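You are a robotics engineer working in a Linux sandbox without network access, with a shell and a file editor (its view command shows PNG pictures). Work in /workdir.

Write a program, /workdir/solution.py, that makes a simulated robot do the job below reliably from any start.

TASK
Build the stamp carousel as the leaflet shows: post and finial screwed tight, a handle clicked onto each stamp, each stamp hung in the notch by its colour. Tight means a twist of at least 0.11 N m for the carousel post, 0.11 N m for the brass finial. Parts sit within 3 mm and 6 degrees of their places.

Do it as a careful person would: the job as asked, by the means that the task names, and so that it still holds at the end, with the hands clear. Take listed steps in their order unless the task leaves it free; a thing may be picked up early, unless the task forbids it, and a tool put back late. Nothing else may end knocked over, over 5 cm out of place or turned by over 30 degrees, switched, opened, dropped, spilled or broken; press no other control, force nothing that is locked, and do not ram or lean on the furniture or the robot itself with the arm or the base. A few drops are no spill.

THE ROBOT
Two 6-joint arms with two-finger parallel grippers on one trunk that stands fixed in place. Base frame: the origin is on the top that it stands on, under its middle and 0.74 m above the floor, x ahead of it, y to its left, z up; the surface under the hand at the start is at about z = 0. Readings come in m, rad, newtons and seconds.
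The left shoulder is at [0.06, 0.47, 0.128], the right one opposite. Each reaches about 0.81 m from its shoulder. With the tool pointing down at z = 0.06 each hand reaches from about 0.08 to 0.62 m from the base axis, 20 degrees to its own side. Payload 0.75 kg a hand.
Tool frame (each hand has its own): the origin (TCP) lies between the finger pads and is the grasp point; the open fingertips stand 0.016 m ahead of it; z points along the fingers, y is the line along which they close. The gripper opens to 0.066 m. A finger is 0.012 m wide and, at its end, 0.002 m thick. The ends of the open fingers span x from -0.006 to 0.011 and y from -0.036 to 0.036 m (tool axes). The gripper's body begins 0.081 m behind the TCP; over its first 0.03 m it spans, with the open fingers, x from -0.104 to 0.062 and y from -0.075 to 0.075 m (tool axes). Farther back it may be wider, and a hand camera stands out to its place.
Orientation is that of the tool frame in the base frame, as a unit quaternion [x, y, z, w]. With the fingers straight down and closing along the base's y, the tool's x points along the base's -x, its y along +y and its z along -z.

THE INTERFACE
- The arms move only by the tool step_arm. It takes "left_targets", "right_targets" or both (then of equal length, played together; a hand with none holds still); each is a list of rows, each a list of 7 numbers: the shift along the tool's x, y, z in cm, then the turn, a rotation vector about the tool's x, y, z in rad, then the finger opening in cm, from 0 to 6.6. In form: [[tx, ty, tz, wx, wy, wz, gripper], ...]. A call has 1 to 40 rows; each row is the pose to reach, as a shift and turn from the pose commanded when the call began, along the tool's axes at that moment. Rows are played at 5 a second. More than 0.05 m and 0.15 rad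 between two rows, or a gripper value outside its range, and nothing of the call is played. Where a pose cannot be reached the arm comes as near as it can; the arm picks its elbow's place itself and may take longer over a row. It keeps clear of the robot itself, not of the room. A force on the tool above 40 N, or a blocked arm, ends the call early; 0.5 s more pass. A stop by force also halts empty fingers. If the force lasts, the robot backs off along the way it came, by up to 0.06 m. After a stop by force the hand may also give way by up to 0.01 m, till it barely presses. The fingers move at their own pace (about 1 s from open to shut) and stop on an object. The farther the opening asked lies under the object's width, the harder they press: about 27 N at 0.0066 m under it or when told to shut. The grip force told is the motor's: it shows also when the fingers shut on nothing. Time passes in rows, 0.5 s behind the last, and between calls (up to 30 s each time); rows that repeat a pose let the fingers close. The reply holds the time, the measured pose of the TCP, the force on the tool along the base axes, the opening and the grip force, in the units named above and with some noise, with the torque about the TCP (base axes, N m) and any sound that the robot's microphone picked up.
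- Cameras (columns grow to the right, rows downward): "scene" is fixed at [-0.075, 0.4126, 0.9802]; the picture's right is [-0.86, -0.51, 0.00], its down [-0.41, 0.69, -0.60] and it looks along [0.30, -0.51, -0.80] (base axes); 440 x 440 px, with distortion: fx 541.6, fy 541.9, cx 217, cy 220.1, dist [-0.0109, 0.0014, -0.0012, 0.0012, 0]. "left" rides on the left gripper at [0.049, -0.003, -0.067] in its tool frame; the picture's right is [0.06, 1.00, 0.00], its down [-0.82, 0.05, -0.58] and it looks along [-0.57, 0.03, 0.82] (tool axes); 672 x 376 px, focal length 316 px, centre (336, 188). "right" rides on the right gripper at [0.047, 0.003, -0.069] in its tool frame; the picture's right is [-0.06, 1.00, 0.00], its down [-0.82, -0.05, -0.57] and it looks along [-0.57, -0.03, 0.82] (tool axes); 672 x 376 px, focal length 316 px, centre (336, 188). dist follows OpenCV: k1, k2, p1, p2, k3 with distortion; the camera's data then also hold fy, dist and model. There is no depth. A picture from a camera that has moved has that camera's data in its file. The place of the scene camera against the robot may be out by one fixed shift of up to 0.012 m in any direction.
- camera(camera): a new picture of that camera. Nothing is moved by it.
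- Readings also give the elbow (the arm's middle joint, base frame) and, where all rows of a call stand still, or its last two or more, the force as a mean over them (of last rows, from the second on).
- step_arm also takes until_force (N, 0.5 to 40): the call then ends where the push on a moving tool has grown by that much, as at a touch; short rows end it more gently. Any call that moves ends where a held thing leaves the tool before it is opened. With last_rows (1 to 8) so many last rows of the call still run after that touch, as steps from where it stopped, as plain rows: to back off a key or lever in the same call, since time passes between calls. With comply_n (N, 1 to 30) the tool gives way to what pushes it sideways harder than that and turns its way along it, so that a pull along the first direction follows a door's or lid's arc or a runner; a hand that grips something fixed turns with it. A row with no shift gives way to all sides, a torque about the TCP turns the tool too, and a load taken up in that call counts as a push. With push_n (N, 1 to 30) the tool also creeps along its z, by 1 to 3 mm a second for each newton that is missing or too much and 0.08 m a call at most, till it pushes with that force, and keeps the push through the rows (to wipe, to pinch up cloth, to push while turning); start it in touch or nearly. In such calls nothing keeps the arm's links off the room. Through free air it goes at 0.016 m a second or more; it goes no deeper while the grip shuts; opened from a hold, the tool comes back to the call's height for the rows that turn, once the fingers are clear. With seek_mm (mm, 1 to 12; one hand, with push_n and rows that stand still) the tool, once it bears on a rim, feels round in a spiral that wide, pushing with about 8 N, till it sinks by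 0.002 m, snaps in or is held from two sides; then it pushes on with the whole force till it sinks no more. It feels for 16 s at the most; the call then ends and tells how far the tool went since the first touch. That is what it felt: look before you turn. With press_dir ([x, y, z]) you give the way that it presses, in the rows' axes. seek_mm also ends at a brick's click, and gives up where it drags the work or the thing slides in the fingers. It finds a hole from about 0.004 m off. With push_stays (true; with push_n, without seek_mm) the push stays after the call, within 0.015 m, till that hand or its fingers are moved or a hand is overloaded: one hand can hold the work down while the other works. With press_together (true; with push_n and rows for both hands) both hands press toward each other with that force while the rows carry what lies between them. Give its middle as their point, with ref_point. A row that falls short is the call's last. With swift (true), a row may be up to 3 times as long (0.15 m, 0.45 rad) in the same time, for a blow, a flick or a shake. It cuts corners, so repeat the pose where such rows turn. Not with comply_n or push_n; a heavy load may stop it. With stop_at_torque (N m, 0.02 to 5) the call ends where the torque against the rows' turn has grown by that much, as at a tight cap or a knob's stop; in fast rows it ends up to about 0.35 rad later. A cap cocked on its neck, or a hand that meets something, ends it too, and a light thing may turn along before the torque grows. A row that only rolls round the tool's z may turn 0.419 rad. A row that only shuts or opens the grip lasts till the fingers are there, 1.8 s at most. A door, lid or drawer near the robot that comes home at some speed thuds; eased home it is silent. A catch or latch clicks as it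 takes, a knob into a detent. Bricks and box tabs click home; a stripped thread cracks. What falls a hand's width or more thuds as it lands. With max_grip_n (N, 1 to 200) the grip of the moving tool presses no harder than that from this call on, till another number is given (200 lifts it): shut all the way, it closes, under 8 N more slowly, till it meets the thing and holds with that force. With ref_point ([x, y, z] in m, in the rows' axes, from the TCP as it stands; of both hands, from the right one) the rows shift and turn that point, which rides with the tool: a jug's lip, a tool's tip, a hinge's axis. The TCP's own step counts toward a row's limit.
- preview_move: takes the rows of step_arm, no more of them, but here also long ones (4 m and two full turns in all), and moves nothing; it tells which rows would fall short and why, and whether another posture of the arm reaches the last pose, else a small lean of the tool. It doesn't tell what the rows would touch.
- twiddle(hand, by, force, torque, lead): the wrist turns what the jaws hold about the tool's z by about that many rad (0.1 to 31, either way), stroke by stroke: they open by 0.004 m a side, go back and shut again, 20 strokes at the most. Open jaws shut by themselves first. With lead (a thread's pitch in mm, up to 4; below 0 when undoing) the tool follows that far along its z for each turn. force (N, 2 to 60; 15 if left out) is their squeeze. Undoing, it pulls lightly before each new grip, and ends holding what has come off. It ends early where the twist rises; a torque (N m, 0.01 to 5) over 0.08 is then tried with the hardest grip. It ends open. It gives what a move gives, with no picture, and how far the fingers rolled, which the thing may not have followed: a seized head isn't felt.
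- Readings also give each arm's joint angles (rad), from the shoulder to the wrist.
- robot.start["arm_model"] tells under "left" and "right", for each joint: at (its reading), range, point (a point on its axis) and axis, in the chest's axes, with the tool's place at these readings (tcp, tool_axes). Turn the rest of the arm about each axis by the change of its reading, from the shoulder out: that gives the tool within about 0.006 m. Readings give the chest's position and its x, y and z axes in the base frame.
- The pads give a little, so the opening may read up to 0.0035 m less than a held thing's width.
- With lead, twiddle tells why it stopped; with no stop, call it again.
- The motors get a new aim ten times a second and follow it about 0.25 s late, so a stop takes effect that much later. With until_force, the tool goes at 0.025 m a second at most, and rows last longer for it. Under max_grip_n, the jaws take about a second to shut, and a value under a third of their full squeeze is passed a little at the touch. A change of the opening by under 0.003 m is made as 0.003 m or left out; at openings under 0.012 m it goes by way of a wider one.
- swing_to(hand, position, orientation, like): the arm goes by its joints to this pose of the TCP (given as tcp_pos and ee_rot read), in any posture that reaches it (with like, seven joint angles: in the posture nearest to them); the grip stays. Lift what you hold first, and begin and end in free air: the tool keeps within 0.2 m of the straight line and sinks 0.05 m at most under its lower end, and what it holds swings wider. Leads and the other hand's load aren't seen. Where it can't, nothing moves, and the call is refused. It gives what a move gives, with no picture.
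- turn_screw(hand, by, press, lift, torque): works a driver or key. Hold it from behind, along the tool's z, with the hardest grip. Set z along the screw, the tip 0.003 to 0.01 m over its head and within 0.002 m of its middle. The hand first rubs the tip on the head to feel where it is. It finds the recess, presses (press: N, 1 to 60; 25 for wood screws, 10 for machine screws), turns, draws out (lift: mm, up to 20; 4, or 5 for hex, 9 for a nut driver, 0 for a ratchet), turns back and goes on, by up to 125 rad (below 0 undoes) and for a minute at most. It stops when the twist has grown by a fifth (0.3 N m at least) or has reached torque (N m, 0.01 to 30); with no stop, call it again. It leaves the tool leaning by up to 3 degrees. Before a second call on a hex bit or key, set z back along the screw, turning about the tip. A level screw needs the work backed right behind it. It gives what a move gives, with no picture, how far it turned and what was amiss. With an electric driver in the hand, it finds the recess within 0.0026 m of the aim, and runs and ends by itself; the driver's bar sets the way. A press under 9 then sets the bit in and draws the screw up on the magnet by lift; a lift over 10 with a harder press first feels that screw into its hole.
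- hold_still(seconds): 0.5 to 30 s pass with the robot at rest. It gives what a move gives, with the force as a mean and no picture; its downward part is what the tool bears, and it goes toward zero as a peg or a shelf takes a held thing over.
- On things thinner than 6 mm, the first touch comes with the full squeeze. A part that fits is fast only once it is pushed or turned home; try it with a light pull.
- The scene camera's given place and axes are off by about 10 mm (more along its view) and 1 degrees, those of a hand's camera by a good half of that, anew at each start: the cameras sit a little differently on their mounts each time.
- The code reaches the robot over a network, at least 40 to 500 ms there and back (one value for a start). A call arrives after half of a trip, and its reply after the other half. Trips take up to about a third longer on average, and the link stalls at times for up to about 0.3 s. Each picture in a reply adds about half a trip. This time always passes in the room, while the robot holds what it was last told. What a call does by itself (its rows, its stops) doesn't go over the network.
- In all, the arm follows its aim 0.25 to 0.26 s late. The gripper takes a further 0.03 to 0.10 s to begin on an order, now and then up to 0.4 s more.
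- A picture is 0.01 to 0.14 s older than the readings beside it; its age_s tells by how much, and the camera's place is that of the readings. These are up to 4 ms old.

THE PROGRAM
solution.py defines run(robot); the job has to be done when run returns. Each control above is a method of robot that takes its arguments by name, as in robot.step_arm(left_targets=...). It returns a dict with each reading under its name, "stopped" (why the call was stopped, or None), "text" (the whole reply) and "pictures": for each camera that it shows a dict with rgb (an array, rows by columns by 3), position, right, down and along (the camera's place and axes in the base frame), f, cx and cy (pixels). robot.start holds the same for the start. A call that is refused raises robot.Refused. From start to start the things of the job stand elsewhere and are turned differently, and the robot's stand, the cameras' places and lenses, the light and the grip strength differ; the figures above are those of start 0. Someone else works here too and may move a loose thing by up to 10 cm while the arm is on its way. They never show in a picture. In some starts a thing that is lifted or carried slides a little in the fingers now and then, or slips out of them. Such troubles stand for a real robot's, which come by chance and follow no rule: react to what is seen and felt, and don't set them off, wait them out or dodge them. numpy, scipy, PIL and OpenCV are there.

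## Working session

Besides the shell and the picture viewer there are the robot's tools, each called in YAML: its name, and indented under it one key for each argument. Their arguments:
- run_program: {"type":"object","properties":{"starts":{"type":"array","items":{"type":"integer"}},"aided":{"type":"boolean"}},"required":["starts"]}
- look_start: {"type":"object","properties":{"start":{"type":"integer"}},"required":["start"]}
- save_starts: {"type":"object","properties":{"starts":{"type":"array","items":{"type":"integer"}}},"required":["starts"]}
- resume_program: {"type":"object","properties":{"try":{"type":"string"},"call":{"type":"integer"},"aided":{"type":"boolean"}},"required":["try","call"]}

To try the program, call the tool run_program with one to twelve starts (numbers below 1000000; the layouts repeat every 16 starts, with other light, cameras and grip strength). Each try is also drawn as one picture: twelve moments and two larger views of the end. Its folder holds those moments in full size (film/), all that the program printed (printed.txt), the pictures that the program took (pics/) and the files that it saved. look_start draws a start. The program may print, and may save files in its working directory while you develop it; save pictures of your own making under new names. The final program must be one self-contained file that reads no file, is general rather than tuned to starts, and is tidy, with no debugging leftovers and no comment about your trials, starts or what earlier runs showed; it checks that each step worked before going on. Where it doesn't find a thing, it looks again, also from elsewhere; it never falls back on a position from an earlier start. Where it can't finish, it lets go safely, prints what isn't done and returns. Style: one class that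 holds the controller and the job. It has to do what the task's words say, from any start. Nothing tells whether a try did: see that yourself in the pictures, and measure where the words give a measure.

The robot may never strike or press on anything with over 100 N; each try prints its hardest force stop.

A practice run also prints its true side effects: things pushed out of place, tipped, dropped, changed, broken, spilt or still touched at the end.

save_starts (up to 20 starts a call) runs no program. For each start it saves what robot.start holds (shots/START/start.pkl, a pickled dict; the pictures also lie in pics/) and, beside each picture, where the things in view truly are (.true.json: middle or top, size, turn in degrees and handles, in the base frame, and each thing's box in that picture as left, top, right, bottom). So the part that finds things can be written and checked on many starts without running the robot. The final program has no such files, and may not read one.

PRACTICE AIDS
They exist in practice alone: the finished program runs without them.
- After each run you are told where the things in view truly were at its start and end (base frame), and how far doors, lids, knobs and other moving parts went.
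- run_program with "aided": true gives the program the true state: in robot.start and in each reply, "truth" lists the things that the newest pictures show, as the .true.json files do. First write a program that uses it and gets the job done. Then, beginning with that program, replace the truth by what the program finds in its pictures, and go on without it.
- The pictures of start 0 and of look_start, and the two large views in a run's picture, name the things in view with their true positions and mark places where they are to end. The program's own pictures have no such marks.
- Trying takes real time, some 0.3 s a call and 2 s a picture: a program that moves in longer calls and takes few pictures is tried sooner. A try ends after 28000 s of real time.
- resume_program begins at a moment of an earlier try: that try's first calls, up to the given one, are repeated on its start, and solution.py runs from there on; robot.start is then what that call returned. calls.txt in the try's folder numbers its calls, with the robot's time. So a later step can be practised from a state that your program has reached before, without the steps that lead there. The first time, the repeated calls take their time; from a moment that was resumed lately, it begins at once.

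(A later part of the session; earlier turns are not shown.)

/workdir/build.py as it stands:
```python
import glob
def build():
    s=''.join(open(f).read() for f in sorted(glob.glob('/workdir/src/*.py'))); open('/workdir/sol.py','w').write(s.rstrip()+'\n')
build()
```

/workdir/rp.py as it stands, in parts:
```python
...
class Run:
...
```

```bash
cd /workdir && cat src/l_job.py; cat mk.py trace.txt; cat rp.py lg.sh pp.sh
```

```text
    # ---- the job

    def survey(self):
        views = []
        for arm in self.arms:
            self.use(arm)
            for pose in SURVEY[arm.name]:
                self.travel(arm, station(arm, pose))
                views.append(self.snap(arm))
        self.map_room(views)
        for view in views:
            view.image = view.free = None

    def clear_foot(self):
        """Moves away the loose parts that the wheel would hang over."""
        self.need(self.foot)
        for thing in self.blocks + self.handles:
            if thing.spot and norm((core_of(thing) - self.foot.o) * FLAT) < (.145 if thing.kind == 'handle' else .115):
                self.relocate([thing])

    def seat(self, thing, height):
        thing.seat = UP * height
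        self.follow()

    def screw_on(self, thing):
        """Post or finial."""
        arm = self.right
        self.need(self.anchor, thing)
        if thing.seat is None:
            self.fetch([thing])
            self.insert(self.anchor)
            arm.held = None
            self.seat(thing, FITS[thing.kind][1])
            self.bear_down(arm)
        else:
            self.use(arm)
            arm.opening = OPEN
            self.go(arm, thing.o * FLAT + UP * (top_of(thing) + .035), facing(heading(thing.o - arm.shoulder)))
        self.screw(thing)
        self.seat(thing, FITS[thing.kind][2])
        self.release(arm, .05, thing)
        found = self.refit(self.keep(self.snap(arm)), thing, .009)
        thing.done = True

    def put_wheel_on(self):
        self.need(self.foot, self.wheel)
        self.fetch([self.wheel])
        self.insert(self.foot)
        place = self.release(self.right, .05)
        self.anchor = self.wheel
        self.seat(self.wheel, FITS['wheel'][2])
        self.put(self.wheel, place.o * FLAT + self.wheel.seat)
        self.spot(self.keep(self.snap(self.right)), self.wheel)
        self.wheel.done = True

    def handle_of(self, block):
        return next((handle for handle in self.handles if handle.block is block), None)

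    def make_stamp(self, block):
        """Stands a handle on a block."""
        arm = self.right
        for _ in range(3):
            over = Record(o=block.o + UP * BLOCK_TOP, a=UP)
            if upright(block) and block.o[2] < .005 and self.best_grip(arm, hold_of('handle'), over, self.scene(block), 1.6):
                break
            self.relocate([block])
        loose = [handle for handle in self.handles if not handle.block]
        if not self.look_round(lambda: any(handle.spot for handle in loose)):
            raise Trouble('no handle can be found')
        self.fetch(loose)
        handle = arm.held.thing
        self.insert(block)
        place = self.release(arm, .04)
        handle.block, block.done = block, False
        self.put(handle, place.o * FLAT + UP * BLOCK_TOP)

    def notch(self, handle, radius=NOTCH[0], above=0.):
        """Where a stamp's handle stands in, or in front of, the notch of its colour."""
        outward = level(self.wheel_yaw + COLOURS.index(handle.block.kind) * np.pi / 3)
        return Record(kind='handle', o=self.wheel.o * FLAT + outward * radius + UP * (NOTCH[2] + above), a=UP, outward=outward)

    def notch_grip(self, handle, hold):
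        outward = self.notch(handle).outward
        return self.best_grip(self.right, hold, self.notch(handle, .1, .008), self.scene(), via=outward * -.04, toward=outward * -.8)

    def look_at_wheel(self):
        arm = self.right
        self.use(arm)
        for angle in (0, 1, -1, 2):
            toward = heading(self.wheel.o - arm.shoulder) + angle
            self.go(arm, self.wheel.o * FLAT - level(toward) * .05 + UP * .2, facing(toward, -.15))
            view = self.keep(self.snap(arm))
            if self.read_dots(view, self.spot(view, self.wheel)):
                return view
        raise Trouble('the dots on the wheel cannot be seen')

    def hang(self, handle):
        """Takes a stamp by its head, slides its neck into the notch of its colour and lets it down."""
        arm, options = self.right, []
        for lean in np.radians([0, 15, -15, 28, -28]):
            grips = self.best_grip(arm, hold_of('handle', lean), handle, self.scene(handle, handle.block), 4), self.notch_grip(handle, hold_of('handle', lean))
            if all(grips) and upright(handle):
                options.append((grips[0].cost + grips[1].cost + 2 * abs(lean), grips[0]))
        if not options:
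            return self.relocate([handle])
        self.pick(min(options, key=lambda option: option[0])[1])
        hold = arm.held
        grip = self.notch_grip(handle, hold)
        if not grip:
            raise Trouble('the notch is out of reach')
        self.go(arm, grip.p, grip.R)
        for radius in (.092, .085, .085, .085):
            view = self.snap(arm)
            held, wheel = self.measure_hold(view), self.spot(view, self.wheel)
            if not self.read_dots(view, wheel):
                raise Trouble('the dots on the wheel cannot be seen')
            shift = (wheel.o - self.wheel.o) * FLAT
            entry = self.notch(handle, radius, .008)
            miss = entry.o + shift - held.o
            if norm(miss) > .03:
                raise Trouble('the wheel has been turned')
            if radius < .09 and abs(cross(entry.outward, miss)[2]) < .001 and abs(miss[2]) < .002:
                break
            self.line(arm, *bring(hold, entry.o + shift, UP, view.chain.R))
        self.line(arm, *bring(hold, self.notch(handle, NOTCH[0] - .002, .008).o + shift, UP, view.chain.R), .007, True)
        view = self.snap(arm)
        held, wheel = self.measure_hold(view), self.spot(view, self.wheel)
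        if norm((held.o - wheel.o) * FLAT) > NOTCH[0] + .002:
            self.line(arm, *bring(hold, self.notch(handle, .1, .008).o + shift, UP, view.chain.R), .01)
            raise Trouble('the stamp does not go into its notch')
        self.lower_held(arm, NOTCH[2] - .001)
        self.release(arm, .04)
        handle.seat = rot_z(COLOURS.index(handle.block.kind) * np.pi / 3) @ NOTCH
        self.follow()
        view = self.keep(self.snap(arm))
        self.read_dots(view, self.spot(view, self.wheel))
        found = self.refit(view, handle)
        handle.done = bool(found and found.score > .4 and norm(found.moved[:3]) < .003)

    def add_stamp(self, block):
        for _ in range(6):
            self.need(self.wheel, block)
            handle = self.handle_of(block)
            if not handle:
                self.make_stamp(block)
            elif handle.seat is not None:
                return
            elif upright(handle) and not block.done:
                self.click(handle)
            else:
                self.hang(handle)
        raise Trouble(f'the {block.kind} stamp is not hung yet')

    def recover(self):
        """Empties both hands safely and lifts them."""
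        for arm in self.arms:
            if arm.held:
                self.grip(arm, 0)
                self.set_down(arm, True)
            elif not arm.parked:
                self.grip(arm, max(arm.opening, arm.width + .012))
                self.rise(arm, .04)

    def attempt(self, step, tries=3):
        for attempt in range(tries):
            try:
                if attempt:
                    self.recover()
                step()
                return True
            except (Trouble, self.robot.Refused) as trouble:
                print('Trying again:', trouble)
        return False

    def run(self):
        frame = [('the survey', self.survey), ('making room', self.clear_foot), ('the post', partial(self.screw_on, self.post)),
                 ('the wheel', self.put_wheel_on), ('the finial', partial(self.screw_on, self.finial)), ('the dots', self.look_at_wheel)]
        stamps = [(f'the {block.kind} stamp', partial(self.add_stamp, block)) for block in self.blocks]
        undone = []
        for index, (name, step) in enumerate(frame + stamps):
            if 0 < len(undone) == index - undone[0][0] and undone[0][0] < len(frame) or not self.attempt(step):
                undone.append((index, name))
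        self.attempt(self.recover, 2)
        for arm in self.arms:
            self.attempt(partial(self.park, arm), 2)
        print('Not done: ' + ', '.join(name for _, name in undone) if undone else 'The carousel is built.')


def run(robot):
    Carousel(robot).run()
"""mk.py [script [state]] -> solution.py with the trace; mk.py final -> clean"""
import sys,build
s=open('/workdir/sol.py').read()
if sys.argv[1:]!=['final']:
    s+=open('/workdir/trace.txt').read()+f'SCRIPT={(sys.argv[1:] or ["c.run()"])[0]!r}\nRESUME={(sys.argv[2:] or [""])[0]!r}\n'
open('/workdir/solution.py','w').write(s); compile(s,'solution.py','exec')


# ======== development trace (not part of the final program)
import pickle as _pk, time as _tm, traceback as _tb
np.set_printoptions(precision=1, suppress=True, linewidth=250, sign=' ')
class _Rec:
    def __init__(s, robot):
        s.r = robot; s.start = robot.start; s.Refused = robot.Refused; s.f = open('log.pkl', 'wb'); s.n = 0; s.truth = []; s.dump('start', {}, robot.start)
    def dump(s, n, k, r):
        r = dict(r); pics = {}
        for key, p in (r.get('pictures') or {}).items():
            p = dict(p); p['png'] = cv2.imencode('.png', p.pop('rgb')[:, :, ::-1])[1].tobytes(); pics[key] = p
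        r['pictures'] = pics; _pk.dump((n, k, r), s.f); s.f.flush()
    def __getattr__(s, name):
        def call(**kw):
            s.n += 1; r = getattr(s.r, name)(**kw); s.dump(name, kw, r); s.truth = r.get('truth') or s.truth
            if name != 'camera':
                t = r['text'].split('chest axes')[-1].split('\n')[1:]; t = [l for l in t if not l.startswith('truth') and not l.startswith('stops so far')]
                if t: print(f'      #{s.n} TEXT', ' / '.join(t)[:330])
            return r
        return call
_depth = [0]
def _t(x):
    if isinstance(x, np.ndarray): return str(x * 1e3) if x.shape == (3,) else ''
    if isinstance(x, (float, np.floating)): return f'{x * 1e3:.1f}'
    if isinstance(x, list): return '[' + ','.join(_t(y) for y in x) + ']'
    if hasattr(x, 'image'): return ''
    if hasattr(x, 'shoulder'): return x.name[0].upper()
    if hasattr(x, 'hold'): return f'{x.arm.name[0].upper()} {_t(x.place)} lean{np.degrees(x.hold.lean):.0f} skew{x.hold.skew} price{x.hold.price:.1f} c{x.cost:.1f} open{x.opening * 1e3:.0f}'
    if hasattr(x, 'kind'): return f'{x.kind}{x.o * 1e3}' + (f'a{x.a * 100}' if x.a[2] < .9995 else '') + (f's{x.score:.2f}/{x.shown:.1f}' if hasattr(x, 'score') else '')
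    return '' if x is None else str(x)
def _wrap(name, before, after=None):
    f = getattr(Carousel, name)
    def g(self, *a, **k):
        head = lambda: f"{'  ' * _depth[0]}#{self.robot.n} t{self.reply['clock']:.0f} {name} " + ' '.join(_t(x) for x in a)
        if before:
            print(head(), flush=True)
        _depth[0] += 1
        try: r = f(self, *a, **k)
        finally: _depth[0] -= 1
        if after: print(head(), '->', after(self, a, r), flush=True)
        return r
    setattr(Carousel, name, g)
def _ckpt(name):
    f = getattr(Carousel, name)
    def g(self, *a):
        _pk.dump({k: v for k, v in vars(self).items() if k != 'robot'}, open(f'state{self.robot.n:04d}.pkl', 'wb')); return f(self, *a)
    setattr(Carousel, name, g)
_res = lambda c, a, r: _t(r)
for _n in 'survey clear_foot screw_on put_wheel_on make_stamp hang add_stamp recover click screw insert relocate set_down pick look_at_wheel forget'.split(): _wrap(_n, True)
for _n in 'spot lower settle release'.split(): _wrap(_n, False, _res)
_wrap('measure_hold', False, lambda c, a, r: f'{_t(r)} in hand {(a[0].arm.held.o + a[0].arm.held.a * PARTS[r.kind].grasp[0]) * 1e3} w{a[0].arm.width * 1e3:.1f}')
_wrap('put', False, lambda c, a, r: '')
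_wrap('read_dots', False, lambda c, a, r: f'{r} {np.degrees(c.wheel_yaw):.1f}')
_wrap('roll', False, lambda c, a, r: f"q5 {a[0].q[5]:.2f} tq {c.reply['right_torque'][2]} {true_chain(a[0], a[0].q).p * 1e3} F{c.reply['right_contact_force']} w{a[0].width * 1e3:.1f}")
_wrap('press', False, lambda c, a, r: f"{true_chain(a[0], a[0].q).p * 1e3} F{c.reply[a[0].name + '_contact_force']}")
for _n in 'clear_foot screw_on put_wheel_on look_at_wheel make_stamp hang click'.split(): _ckpt(_n)
def run(robot):
    c = Carousel(_Rec(robot)); t0 = _tm.process_time()
    try:
        if RESUME:
            vars(c).update(_pk.load(open(RESUME, 'rb'))); c.read(robot.start); c.survey = lambda: None
        exec(SCRIPT)
    except Exception: _tb.print_exc()
    print('clock', c.reply['clock'], 'cpu', round(_tm.process_time() - t0), 'calls', c.robot.n)
"""offline look at a run: R=Run('026_start0'); c=R.state(99); v=R.view(c,108)"""
import pickle,glob,dev
from sol import *
import sol
from dbg import crop,sheet
np.set_printoptions(precision=1,suppress=True,linewidth=220)
class Run:
    def __init__(s,name):
        s.name=name; s.L=[]
        with open(f'/workdir/runs/{name}/log.pkl','rb') as f:
            while True:
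                try: s.L.append(pickle.load(f))
                except Exception: break
    def state(s,n):
        fs=sorted(glob.glob(f'/workdir/runs/{s.name}/state*.pkl')); f=[x for x in fs if int(x[-8:-4])<=n][-1]
        c=Carousel.__new__(Carousel); vars(c).update(pickle.load(open(f,'rb'))); return c
    def at(s,c,i):
        j=i
        while 'right_joint angles' not in s.L[j][2]: j-=1
        c.read(s.L[j][2])
    def view(s,c,i):
        n,k,r=s.L[i]; assert n=='camera',n
        s.at(c,i); import copy; r=dev.unpack(copy.deepcopy(r)); c.robot=Record(camera=lambda camera:r)
        return c.snap(c.left if k['camera']=='left' else c.right)
    def truth(s,i,name):
        while True:
            t=[t for t in s.L[i][2].get('truth',[]) if name in t['name']]
            if t: return t
            i-=1
def draw(view,things,solids=np.zeros((0,8)),text='',reach=3,scale=1):
    im=cv2.resize(view.image,None,fx=scale,fy=scale,interpolation=cv2.INTER_CUBIC); free=cv2.resize(view.free,None,fx=scale,fy=scale)
    im[(free==0)&(np.indices(free.shape).sum(0)%8==0)]=(255,255,0)
    for th in things:
        P,N=outline(PARTS[th.kind].profile,th.o,th.a,view.eye,.003); u=project(view,P); n=unit((N@view.R)[:,:2]); sh=in_view(view,u)&~hidden(P,view.eye,solids)
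        off,con,inn=edges(view,u,n,PARTS[th.kind].paint,reach)
        for p,e,s,c in zip(u*scale+(scale-1)/2,(u+n*off[:,None])*scale+(scale-1)/2,sh,con):
            if s: cv2.circle(im,tuple(int(i) for i in p.round()),1,(255,0,255),-1); cv2.circle(im,tuple(int(i) for i in e.round()),1,(0,255,255) if c>.5 else (0,0,255),-1)
    im=im[::-1,::-1].copy(); cv2.putText(im,text,(2,12),0,.42,(255,255,255),3); cv2.putText(im,text,(2,12),0,.42,(0,0,0),1); return im
# lg.sh run a b [exclude regex]
awk -v a=$2 -v b=$3 '{n=$1; if (substr(n,1,1)=="#") {sub("#","",n); cur=n+0}; if (cur>=a && cur<=b) print}' runs/$1/printed.txt | grep -v "${4:-put }" | cut -c1-${W:-190}
export OMP_NUM_THREADS=1 OPENBLAS_NUM_THREADS=1; python3 build.py; (python3 $1 0 1 2 3 4 5 > /tmp/a.txt 2>&1 & sleep .5; python3 $1 6 7 8 9 10 11 > /tmp/b.txt 2>&1; wait); cat /tmp/a.txt /tmp/b.txt
```

```bash
cd /workdir && cat cs.py e1.py e2.py e3.py p1.py d7.py ed.py replay.py; ls /tmp/*.pkl runs; ls runs/026_start0 | head -40
```

```text
import sys,types,pickle,glob
from rp import *
sys.modules.setdefault('old',sol)
def cases(pattern='026*'):
    for f in sorted(glob.glob(f'/tmp/cases_{pattern}.pkl')):
        for d in pickle.load(open(f,'rb')):
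            d.setdefault('run',f[11:-4]); yield d
def view_of(d):
    v=Record(**d['view']); v.image=cv2.imdecode(v.png,1); v.free=cv2.imdecode(v.freepng,0); return v
def holder(d):
    c=Carousel.__new__(Carousel); v=view_of(d)
    h=Record(**vars(d['last'])); h.first=Record(**vars(d['first'])); h.thing=Record(block=d['block'] and Record(kind=d['block'])); v.arm=Record(held=h,name=v.hand); return c,v
def truth_near(d,name,p):
    T=[t for t in d['truth'] if name in t['name']]
    return min(T,key=lambda t:norm(np.subtract(t['centre'],p))) if T else None
from cs import *
import time
D=list(cases('holds'))
def evaluate(measure,show=0,kinds=('handle',),D=D):
    rows=[]; t0=time.process_time()
    for d in D:
        if d['first'].kind not in kinds: continue
        d['first']=d['last']=d['first0']; c,v=holder(d); r=measure(c,v); H=PARTS[r.kind].profile[-1,1]; mid=r.o+r.a*H/2
        t=truth_near(d,r.kind,mid)
        if not t or norm(np.subtract(t['centre'],mid))>.03: continue
        e=np.degrees(np.arccos(r.a[2]))-t['tilt']; rel=np.full(3,np.nan)
        if d['base'] is not None and d['base'].kind!='wheel':
            b=d['base']; tb=truth_near(d,b.kind,b.o); rel=((mid-b.o-UP*PARTS[b.kind].solids[-1,2]/2)-np.subtract(t['centre'],tb['centre']))*1e3
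        rows.append((e,*rel,d,r,v,t))
    A=np.array([r[:4] for r in rows]); xy=np.hypot(A[:,1],A[:,2]); ok=~np.isnan(xy)
    print(f'n{len(A)} tilt rms {A[:,0].std():.2f} >2.5: {(abs(A[:,0])>2.5).sum()}  xy med {np.median(xy[ok]):.2f} >1.5: {(xy[ok]>1.5).sum()}/{ok.sum()} z mean {np.nanmean(A[:,3]):.2f} sd {np.nanstd(A[:,3]):.2f} >2: {(abs(A[ok,3])>2).sum()} cpu {(time.process_time()-t0)/len(A):.3f}')
    if show:
        bad=sorted(rows,key=lambda r:-(abs(r[0])/2.5+np.nan_to_num(norm(np.array(r[1:4])))/2)); ims=[]; seen=[]
        for r in bad:
            if len(ims)<show and not any(s[0]==r[4]['run'] and abs(s[1]-r[4]['n'])<12 for s in seen):
                seen.append((r[4]['run'],r[4]['n'])); ims.append(crop(r[6],r[5],size=300,text=f"{r[4]['run'][-1:]}#{r[4]['n']} t{r[7]['tilt']} e{r[0]:.1f} {np.array(r[1:4])}"))
        sheet(ims,4)
    return rows
if __name__=='__main__':
    for k in (('handle',),('post',),('finial',)): evaluate(Carousel.measure_hold,12*(k==('handle',)),k)
import warnings; warnings.simplefilter('ignore')
from e1 import *
import sol,dbg
def sane(d):
    t=truth_near(d,d['first'].kind,np.array(d['result'].o)+UP*.03)
    return not(d['run'][-1]=='2' and (720<d['n']<980 or d['n']==515)) and not (d['run'][-1]=='0' and d['n'] in(1056,1071)) and t and (t['tilt']<25 or t['tilt']>80) and t['tilt']<100
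G=[d for d in D if sane(d)]
def variant(slack,power,a,b):
    def likeness2(paint,rgb):
        hues,chromas,values=PAINT[paint]; hue,chroma,value=shades(rgb); middle=(hues[1]+hues[2])/2
        by=ramp((hue-middle+180)%360-180+middle,np.add(hues,np.array([-1,-.5,.5,1])*slack))
        if paint=='black': by=np.maximum(by,np.clip(2-chroma/.06,0,1))
        return by*ramp(chroma,chromas)*ramp(value,values)
    def edges(view, pixels, normals, paint, reach):
        steps = np.arange(-reach - 3, reach + 3.1, .5)
        line = pixels[:, None] + normals[:, None] * steps[:, None]
        aside = (normals[:, ::-1] * [.9, -.9])[:, None]
        rgb = sample(view.image, np.array([line - aside, line, line + aside])).astype(np.float32).mean(0)
        like, tone = likeness2(paint, rgb), np.sqrt(rgb)
        jump = tone[:, 3:-9] - tone[:, 9:-3]
        contrast = norm(jump - .5 * jump.mean(-1, keepdims=True))
        inner, outer = (like[:, :-12] + like[:, 2:-10]) / 2, (like[:, 10:-2] + like[:, 12:]) / 2
        merit = contrast**power * (a + inner) * (b - outer) * np.exp(-.5 * (steps[6:-6] / (reach + 1)) ** 2)
        rows, best = np.arange(len(pixels)), merit.argmax(1)
        window = rgb[rows[:, None], best[:, None] + np.arange(13)]
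        levels = (window * unit(window[:, :3].mean(1) - window[:, -3:].mean(1))[:, None]).sum(2)
        slope = levels[:, :-2] - levels[:, 2:]
        slope = np.maximum(slope - .4 * slope.max(1, keepdims=True), 0) + 1e-6
        return steps[6:-6][best] + slope @ np.arange(-2.5, 2.6, .5) / slope.sum(1), contrast[rows, best], inner[rows, best]
    sol.edges=dbg.edges=edges
if __name__=='__main__':
    for v in ((0,.5,.3,1.3),(0,1,.3,1.3),(15,.5,.3,1.3),(25,.5,.3,1.3),(15,1,.3,1.3),(25,1,.3,1.3),(35,1,.3,1.3),(25,1,.5,1.5)):
        variant(*v); print(v,end=' '); evaluate(Carousel.measure_hold,D=G)
    variant(25,1,.3,1.3); evaluate(Carousel.measure_hold,12,D=G)
from cs import *
ims=[]; last=None
for d in cases():
    if d['what']=='hold' and d['first'].kind=='wheel':
        v=view_of(d); frame=np.kron(np.eye(2),v.chain.R); g=in_room(d['last'],v.chain); g0=Record(kind='wheel',o=v.chain.p+v.chain.R@hold_of('wheel').o,a=-v.chain.R[:,2])
        r=fit_wheel(v,g0,frame*np.square([.003,.001,.003,.03,.1,.3])@frame.T,np.zeros((0,8))); t=truth_near(d,'wheel',g.o)
        if d['n']%3==0 or not last or d['n']-last>12: print(d['run'][-1],d['n'],'hold',r and f"{(r.o+r.a*.012-t['centre'])*1e3} old {(d['result'].o+UP*.012-t['centre'])*1e3} tilt {np.degrees(np.arccos(r.a[2])):.1f}/{t['tilt']} yaw {wrap(r.yaw-np.radians(t['yaw']-90))*57.3:.1f} s{r.score:.2f} v{r.shown:.1f} inhand {(r.o+r.a*.017-v.chain.p)@v.chain.R*1e3}")
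        if not last or abs(d['n']-last)>12: ims.append(draw(v,r.pieces,text=str(d['n'])))
        last=d['n']
    if d['what']=='spot' and d['thing'].kind=='wheel':
        v=view_of(d); S=np.r_[solids_of(d['things']),solids_of(in_room(h,v.chain) for h in d['held'])]
        r=fit_wheel(v,d['thing'],[.003,.003,.0015,.01,.01,.3],S); t=truth_near(d,'wheel',d['thing'].o)
        if d['n']%3==0 or d['result'] is None: print(d['run'][-1],d['n'],'spot',[h.kind for h in d['held']],r and f"{(r.o+r.a*.012-t['centre'])*1e3} old {((d['result'] or d['thing']).o+UP*.012-t['centre'])*1e3} yaw {wrap(r.yaw-np.radians(t['yaw']-90))*57.3:.1f} s{r.score:.2f} v{r.shown:.1f}")
        if d['result'] is None and r: ims.append(draw(v,r.pieces,S,text=str(d['n'])))
print(len(ims)); sheet([cv2.resize(i,None,fx=.66,fy=.66,interpolation=cv2.INTER_AREA) for i in ims[::2][:12]],3)
import build,sys,time,dev,pickle
from sol import *
np.set_printoptions(precision=2,suppress=True,linewidth=200)
def surveyed(st):
    L=dev.load(f'runs/024_start{st}/log.pkl')
    class R: start=L[0][2]
    c=Carousel(R); V=[]; T={}
    for n,k,r in L:
        if n=='step_arm': c.read(r)
        if n=='camera':
            R.camera=lambda camera:r; V.append(c.snap(getattr(c,k['camera'])))
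            for t in r['truth']: T[t['name'],tuple(t['centre'])]=t
    return c,V,list(T.values())
def kind(t): return t['name'].replace(' stamp block','').split()[-1]
def compare(c,T):
    out=[];M=[]
    for t in T:
        k=kind(t)
        if k not in PARTS or 'letter' in t['name']: continue
        h=.0145 if k in COLOURS else PARTS[k].profile[-1,1]/2
        E=[(x.o+x.a*h-t['centre'],x) for x in c.things if x.kind==k]
        if not E: out.append(k+' MISSING'); continue
        e,x=min(E,key=lambda e:norm(e[0])); M.append((e,np.array(t['centre']),x))
    G=[m for m in M if norm(m[0])<.02]; A=lambda p:np.array([[1,0,-p[1],p[0]],[0,1,p[0],p[1]]])
    g=np.linalg.lstsq(np.concatenate([A(m[1]) for m in G]),np.concatenate([m[0][:2] for m in G]),rcond=None)[0]
    for e,p,x in M:
        d=norm(e[:2]-A(p)@g)*1e3
        if d>1.3 or abs(e[2])>.0015: out.append(f"{x.kind[:3]} {d:.1f} z{e[2]*1e3:+.1f}")
    print('  ',g*1e3,' '.join(out))
if __name__=='__main__':
  for st in map(int,sys.argv[1:]):
    c,V,T=surveyed(st); t0=time.time(); c.map_room(V)
    print(st,round(time.time()-t0,1),[(round(float(b.centre[1]-b.half[1]),3),round(float(b.centre[1]+b.half[1]),3)) for b in c.leaflets],len(c.missing()),end=''); compare(c,T)
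    pickle.dump(({k:v for k,v in vars(c).items() if k!='robot'},T),open(f'/tmp/s{st}.pkl','wb'))
from dbg import *
import time
def show(g): return f"{g.arm.name[0]}({g.place.o[0]:.2f},{g.place.o[1]:.2f},a{g.place.a[2]:.1f})c{g.cost:.1f}"
for st in map(int,sys.argv[1:]):
    c,T=restore(f'/tmp/s{st}.pkl'); t0=time.time(); out=[]
    def move(things):
        for c.least_gap in (.0015,-.001):
            m=c.best_move(things)
            if m: break
        if not m: out.append(f'\n   NO MOVE {[(t.kind,t.o,t.a) for t in things]}\n'); return False
        g,s=m; t=g.place; sc=c.scene(t); p=c.best_place(g.arm,hold_of(t.kind,g.hold.lean),c.free_places(t.kind,0,s,sc),sc)
        out.append(f'{t.kind[:3]} l{np.degrees(g.hold.lean):.0f}'+('!'*(c.least_gap<0))+(f'p{g.hold.price:.1f}' if g.hold.price else '')+(f' {show(g)}>{show(p)}' if g.cost+p.cost>4.5 else '')+('' if s else ' LIE')+';'); t.o,t.a=p.place.o,p.place.a; c.least_gap=.0015; return True
    for t in list(c.things):
        if (t.kind in COLOURS and norm(t.o-c.foot.o)<.12) or (t.kind=='handle' and norm((core_of(t)-c.foot.o)[:2])<.155): move([t])
    for t,z in((c.post,.026),(c.wheel,.096),(c.finial,.12)):
        if not c.top_grip(t,2.5): move([t])
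        t.o=c.foot.o+UP*z
    for b in c.blocks:
        for i in range(4):
            if c.best_grip(c.right,hold_of('handle'),Record(o=b.o+UP*BLOCK_TOP,a=UP),c.scene(b),1.5) or not move([b]): break
        for i in range(4):
            H=[h for h in c.handles if h.known]; G=[g for g in (c.top_grip(h,3) for h in H if upright(h)) if g]
            if G: c.forget(G[0].place); break
            if not move(H): break
        c.forget(b)
    print(st,f'{time.time()-t0:.0f}s',*out)
def sub(f,a,b,n=1):
    f='/workdir/src/'+f; s=open(f).read(); assert a in s,(f,a); open(f,'w').write(s.replace(a,b) if n==0 else s.replace(a,b,n))
def between(f,a,b,new):
    f='/workdir/src/'+f; s=open(f).read(); i=s.index(a); j=s.index(b,i) if b else len(s); open(f,'w').write(s[:i]+new+s[j:])
"""replay.py run : replays a run with its own solution.py and saves every measure_hold / spot case to /tmp/cases_<run>.pkl"""
import sys,pickle,copy,dev,types,numpy as np,os
name=sys.argv[1]; src=open(f'/workdir/runs/{name}/solution.py').read(); tail=src[src.index('SCRIPT='):] if 'SCRIPT=' in src else ''
src=src.split('# ======== development trace')[0]; M=types.ModuleType('old'); exec(src,M.__dict__); exec(tail.split('SCRIPT=',1)[0]+'' ,M.__dict__) if 0 else None
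import re
SCRIPT=eval(re.findall(r'^SCRIPT=(.*)$',open(f'/workdir/runs/{name}/solution.py').read(),re.M)[-1]); RESUME=eval(re.findall(r'^RESUME=(.*)$',open(f'/workdir/runs/{name}/solution.py').read(),re.M)[-1])
class End(BaseException): pass
class Fake:
    class Refused(Exception): pass
    def __init__(s):
        s.f=open(f'/workdir/runs/{name}/log.pkl','rb'); s.n=0; s.truth=[]; s.start=dev.unpack(pickle.load(s.f)[2])
    def __getattr__(s,call):
        def f(**kw):
            try: n,k,r=pickle.load(s.f)
            except Exception: raise End()
            s.n+=1
            if n!=call: print('diverged at',s.n,n,call); raise End()
            s.truth=r.get('truth') or s.truth
            return dev.unpack(r)
        return f
R=Fake(); c=M.Carousel(R); cases=[]
import cv2
def light(v):
    d={k:x for k,x in vars(v).items() if k not in('arm','image','free','sightings')}; d=copy.deepcopy(d); d['hand']=v.arm.name; d['png']=cv2.imencode('.png',v.image)[1]; d['freepng']=cv2.imencode('.png',v.free)[1]; return d
def plain(t): return t and M.Record(kind=t.kind,o=np.array(t.o),a=np.array(t.a))
mh=M.Carousel.measure_hold; sp=M.Carousel.spot
def measure_hold(self,view):
    h=view.arm.held; d=dict(what='hold',n=R.n,view=light(view),first=plain(h.first),last=plain(h),block=h.thing.block and h.thing.block.kind,truth=R.truth,things=[plain(t) for t in self.things],yaw=self.wheel_yaw)
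    r=mh(self,view); d['result']=plain(r); cases.append(d); return r
def spot(self,view,thing):
    d=dict(what='spot',n=R.n,view=light(view),thing=plain(thing),held=[plain(h) for h in self.load(view.arm)],truth=R.truth,things=[plain(t) for t in self.things if t is not thing],yaw=self.wheel_yaw,result=None); cases.append(d)
    r=sp(self,view,thing); d['result']=plain(r); return r
M.Carousel.measure_hold=measure_hold; M.Carousel.spot=spot
try:
    if RESUME: vars(c).update(pickle.load(open(RESUME,'rb'))); c.read(R.start); c.survey=lambda:None
    exec(SCRIPT,M.__dict__,dict(c=c))
except End: pass
pickle.dump(cases,open(f'/tmp/cases_{name}.pkl','wb')); print(name,R.n,len(cases))
/tmp/cases_026_start0.pkl
/tmp/cases_026_start1.pkl
/tmp/cases_026_start2.pkl
/tmp/cases_026_start4.pkl
/tmp/cases_holds.pkl
/tmp/r0.pkl
/tmp/r1.pkl
/tmp/r10.pkl
/tmp/r11.pkl
/tmp/r2.pkl
/tmp/r3.pkl
/tmp/r4.pkl
/tmp/r5.pkl
/tmp/r6.pkl
/tmp/r7.pkl
/tmp/r8.pkl
/tmp/r9.pkl
/tmp/s0.pkl
/tmp/s1.pkl
/tmp/s10.pkl
/tmp/s11.pkl
/tmp/s2.pkl
/tmp/s3.pkl
/tmp/s4.pkl
/tmp/s5.pkl
/tmp/s6.pkl
/tmp/s7.pkl
/tmp/s8.pkl
/tmp/s9.pkl

runs:
002_start1
003_start0
004_start0
004_start3
005_start0
006_start0
007_start0
008_start0
009_start0
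010_start0
011_start0
012_start0
013_start0
014_start0
015_start0
016_start0
017_start0
018_start0
019_start0
020_start0
021_start0
022_start0
022_start16
023_start0
024_start0
024_start1
024_start10
024_start11
024_start2
024_start3
024_start4
024_start5
024_start6
024_start7
024_start8
024_start9
025_start0
026_start0
026_start1
026_start2
026_start4
calls.txt
film
film.png
log.pkl
pics
printed.txt
solution.py
state0034.pkl
state0099.pkl
state0227.pkl
state0355.pkl
state0442.pkl
state0444.pkl
state0485.pkl
state0498.pkl
state0529.pkl
state0570.pkl
state0602.pkl
state0608.pkl
state0642.pkl
state0745.pkl
state0759.pkl
state0786.pkl
state0804.pkl
state0831.pkl
state0848.pkl
state0853.pkl
state0855.pkl
state0878.pkl
state0931.pkl
state0985.pkl
state0998.pkl
state1015.pkl
state1046.pkl
state1080.pkl
state1123.pkl
state1136.pkl
```

```bash
cd /workdir && time bash pp.sh p1.py
```

```text
0 7.8 [(-0.38, 0.043), (0.19, 0.7)] 0   [ 4.83  1.48 -6.18 -1.9 ] han 2.0 z+0.9
1 8.0 [(-0.406, 0.02), (0.194, 0.701)] 0   [ 1.06  1.72 -1.14  0.32] whe 1.4 z+0.0
2 6.4 [(-0.604, -0.538), (-0.365, 0.064), (0.238, 0.7)] 0   [-0.   -0.51 -4.55  2.2 ] 
3 5.9 [(-0.36, 0.063), (0.24, 0.702)] 0   [-2.43 -1.08 -3.29  1.17] 
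4 7.0 [(-0.603, -0.534), (-0.357, 0.069), (0.246, 0.702)] 0   [10.57  0.56  2.93  1.97] 
5 5.7 [(-0.602, -0.53), (-0.356, 0.07), (0.247, 0.703)] 0   [-2.87  0.06  3.19  3.23] 
6 7.7 [(-0.602, -0.533), (-0.314, 0.109), (0.244, 0.703)] 0   [ 6.19 -0.29 -4.34  0.19] 
7 7.4 [(-0.604, -0.529), (-0.361, 0.068), (0.242, 0.701)] 0   [-3.08 -0.16 -0.8  -0.66] 
8 6.9 [(-0.464, -0.038), (0.139, 0.7)] 0   [ 1.53  1.39 -9.24  0.56] han 0.8 z-1.6
9 5.7 [(-0.604, -0.532), (-0.358, 0.065), (0.239, 0.701)] 0   [-1.02 -1.72  0.7  -1.81] 
10 5.0 [(-0.603, -0.531), (-0.36, 0.066), (0.24, 0.702)] 0   [-2.3  -0.96 -0.19 -0.99] 
11 5.8 [(-0.357, 0.072), (0.24, 0.702)] 0   [  1.78   2.4  -10.13  -0.09] 
real	0m41.985s
user	1m19.805s
sys	0m1.111s
```

```bash
cd /workdir && for r in 0 1 2 4; do echo == $r; grep -E " (roll|screw|press|release) " runs/026_start$r/printed.txt | awk '/ screw /{n++} n>=1 && n<=2' | awk '/ screw /{p=1} p{print} / release /{p=0}' | grep -v "roll R -" | cut -c1-150 | awk '{ if ($0 ~ /roll R 100/ || $0 ~ /screw/ || $0 ~ /tq -?0\.[1-9]/) print }'; done; grep -h -i "out of reach" runs/026_start*/calls.txt | head -3; python3 - <<'E'
from rp import *
R=Run('026_start2')
k=0
for i,(n,kw,r) in enumerate(R.L):
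    if 'reach' in r.get('text',''):
        print(i,r['stopped'],[l for l in r['text'].split('\n') if 'reach' in l][:2]); k+=1
        if k>3: break
print(R.L[0][2]['arm_model']['left']['range'],R.L[0][2]['arm_model']['right']['range']); print(R.L[5][2].keys())
E
```

```text
== 0
  #56 t76 screw post[ 267.7 -175.6   31.2]
    #91 t130 roll R 100.0 -> q5 1.47 tq 0.16 [ 269.1 -178.9   82. ] F[-1.8, -3.9, 0.6] w18.9
    #92 t131 roll R 100.0 -> q5 1.56 tq 0.18 [ 268.8 -179.2   81.9] F[-0.5, -2.0, -0.4] w18.9
    #93 t132 roll R 100.0 -> q5 1.66 tq 0.17 [ 268.9 -179.3   81.9] F[0.0, 0.3, 0.1] w18.9
    #94 t134 roll R 100.0 -> q5 1.75 tq 0.24 [ 268.9 -179.3   81.9] F[0.9, 1.1, 0.3] w18.9
    #95 t135 roll R 100.0 -> q5 1.86 tq 0.21 [ 269.1 -179.4   81.9] F[-0.4, -3.1, 0.2] w18.9
  #373 t381 screw finial[ 268.1 -178.1  126.5]
    #427 t465 roll R 100.0 -> q5 2.29 tq 0.13 [ 268.5 -179.8  136.6] F[0.5, -0.6, 0.6] w24.3
    #428 t466 roll R 100.0 -> q5 2.39 tq 0.14 [ 268.5 -179.8  136.6] F[-0.2, 0.7, 1.1] w24.0
    #436 t475 roll R 100.0 -> q5 0.85 tq 0.16 [ 271.1 -177.5  140.7] F[-2.2, -2.3, 10.2] w23.2
    #437 t476 roll R 100.0 -> q5 0.95 tq 0.23 [ 271.1 -178.   140.6] F[-1.8, -2.3, 9.8] w23.2
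    #438 t477 roll R 100.0 -> q5 1.03 tq 0.35 [ 271.1 -178.3  140. ] F[0.6, -1.8, 9.1] w23.2
== 1
  #52 t74 screw post[ 341.6 -209.    31.2]
    #88 t128 roll R 5494.0 1.1 -> q5 1.10 tq -0.16 [ 343.2 -209.8   87.2] F[1.0, 1.3, 1.6] w20.6
    #89 t129 roll R 100.0 -> q5 1.17 tq 0.12 [ 343.2 -209.8   87.2] F[-1.2, 0.4, -0.4] w20.6
    #90 t130 roll R 100.0 -> q5 1.26 tq 0.18 [ 343.  -209.8   87.2] F[-0.1, -1.1, -0.6] w20.6
    #91 t132 roll R 100.0 -> q5 1.36 tq 0.21 [ 343.  -209.8   87.2] F[0.9, -0.1, 1.7] w20.6
    #92 t133 roll R 100.0 -> q5 1.45 tq 0.31 [ 343.4 -210.3   87.2] F[2.0, 0.9, 0.3] w20.6
  #143 t191 screw finial[ 341.9 -209.2  126.5]
    #195 t270 roll R 5497.0 0.9 -> q5 2.71 tq -0.12 [ 341.3 -210.3  138.6] F[-0.9, 0.7, 1.1] w23.3
    #204 t279 roll R 100.0 -> q5 0.86 tq 0.26 [ 344.2 -209.2  139.8] F[0.1, -1.0, 11.9] w23.5
    #205 t280 roll R 100.0 -> q5 0.95 tq 0.31 [ 344.7 -209.4  139.5] F[0.3, -0.4, 8.6] w23.8
== 2
  #57 t75 screw post[ 422.1 -230.4   31.2]
    #92 t126 roll R 5490.0 1.1 -> q5 1.33 tq -0.14 [ 422.1 -231.2   85. ] F[-2.1, -1.9, 0.4] w20.5
    #93 t127 roll R 100.0 -> q5 1.40 tq 0.15 [ 422.3 -231.5   84.9] F[-0.6, -0.7, -0.8] w20.5
    #94 t129 roll R 100.0 -> q5 1.49 tq 0.23 [ 421.9 -231.3   84.5] F[-0.5, 1.1, 0.6] w20.5
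    #95 t130 roll R 100.0 -> q5 1.60 tq 0.14 [ 421.8 -230.8   84.5] F[0.2, -0.6, -0.5] w20.3
    #96 t131 roll R 100.0 -> q5 1.70 tq 0.16 [ 421.5 -230.3   84.5] F[1.1, 0.8, -1.0] w20.3
    #97 t132 roll R 100.0 -> q5 1.80 tq 0.15 [ 421.3 -230.4   84.5] F[0.3, -0.1, -0.8] w20.3
    #98 t133 roll R 100.0 -> q5 1.88 tq 0.29 [ 420.9 -229.8   83.9] F[1.7, -0.1, -0.1] w20.3
  #150 t188 screw finial[ 420.2 -228.7  126.5]
    #205 t267 roll R 5492.0 0.9 -> q5 2.40 tq -0.11 [ 420.3 -228.8  136.2] F[-0.4, 0.8, -1.3] w23.4
    #214 t275 roll R 100.0 -> q5 0.89 tq 0.05 [ 423.4 -230.7  140.9] F[0.9, -0.8, 11.0] w24.1
    #215 t277 roll R 100.0 -> q5 0.99 tq 0.06 [ 423.3 -231.1  140.3] F[-0.1, 0.3, 11.7] w23.9
    #216 t278 roll R 100.0 -> q5 1.08 tq 0.16 [ 423.5 -231.6  139.8] F[-0.5, -1.4, 7.6] w23.6
    #217 t279 roll R 100.0 -> q5 1.16 tq 0.28 [ 423.9 -232.3  139.8] F[-0.6, -1.1, 7.5] w23.8
    #218 t280 roll R 100.0 -> q5 1.27 tq 0.24 [ 423.7 -232.7  139.3] F[-2.4, -3.8, 7.2] w24.1
    #219 t281 roll R 100.0 -> q5 1.38 tq 0.19 [ 423.4 -233.2  138.7] F[0.4, -0.6, 11.9] w24.3
    #220 t282 roll R 100.0 -> q5 1.48 tq 0.19 [ 423.2 -233.5  137.9] F[-1.3, -3.5, 7.1] w24.1
== 4
  #52 t96 screw post[ 251.7 -159.2   31.2]
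    #88 t166 roll R 5487.0 1.1 -> q5 1.25 tq -0.15 [ 252.2 -159.9   82.6] F[1.3, 1.6, -0.8] w20.0
    #89 t167 roll R 100.0 -> q5 1.31 tq 0.18 [ 252.1 -159.8   82.6] F[0.0, -0.9, 0.7] w20.0
    #90 t169 roll R 100.0 -> q5 1.40 tq 0.22 [ 252.1 -159.8   82.6] F[0.6, 1.1, 0.9] w20.0
    #91 t171 roll R 100.0 -> q5 1.50 tq 0.23 [ 252.1 -159.8   82.6] F[0.9, 1.6, -1.3] w20.0
    #92 t172 roll R 100.0 -> q5 1.61 tq 0.2 [ 251.6 -160.2   82.8] F[0.5, 2.4, -0.3] w20.0
  #146 t256 screw finial[ 250.8 -159.8  126.5]
    #200 t359 roll R 5497.0 0.9 -> q5 2.72 tq 0.16 [ 250.9 -160.6  136.9] F[0.2, -0.6, 6.6] w23.5
    #210 t373 roll R 100.0 -> q5 0.88 tq 0.21 [ 253.1 -158.7  140.1] F[-0.9, -2.3, 11.9] w23.2
    #211 t374 roll R 100.0 -> q5 0.97 tq 0.25 [ 253.2 -159.2  139.7] F[-1.0, -3.6, 11.8] w23.2
401 None ["right hand out of reach, approached as far as the arm can: row 17 (row 17: the arm would meet the robot's body; short by 0.015 m and 0.07 rad)"]
403 None ["right hand out of reach, approached as far as the arm can: row 1 (row 1: the arm would meet the robot's body; short by 0.006 m and 0.035 rad)"]
404 None ["right hand out of reach, approached as far as the arm can: row 1 (row 1: the arm would meet the robot's body; short by 0.008 m and 0.052 rad)"]
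420 None ["right hand out of reach, approached as far as the arm can: row 10 (row 10: the arm would meet the robot's body; short by 0.008 m and 0.052 rad)"]
[[-3.05433, 3.05433], [-1.81514, 1.22173], [0.0, 0.0], [0.03491, 3.10669], [-3.05433, 3.05433], [-1.8326, 2.19911], [-3.05433, 3.05433]] [[-3.05433, 3.05433], [-1.81514, 1.22173], [0.0, 0.0], [0.03491, 3.10669], [-3.05433, 3.05433], [-1.8326, 2.19911], [-3.05433, 3.05433]]
dict_keys(['stopped', 'text', 'taken', 'truth', 'pictures'])
```

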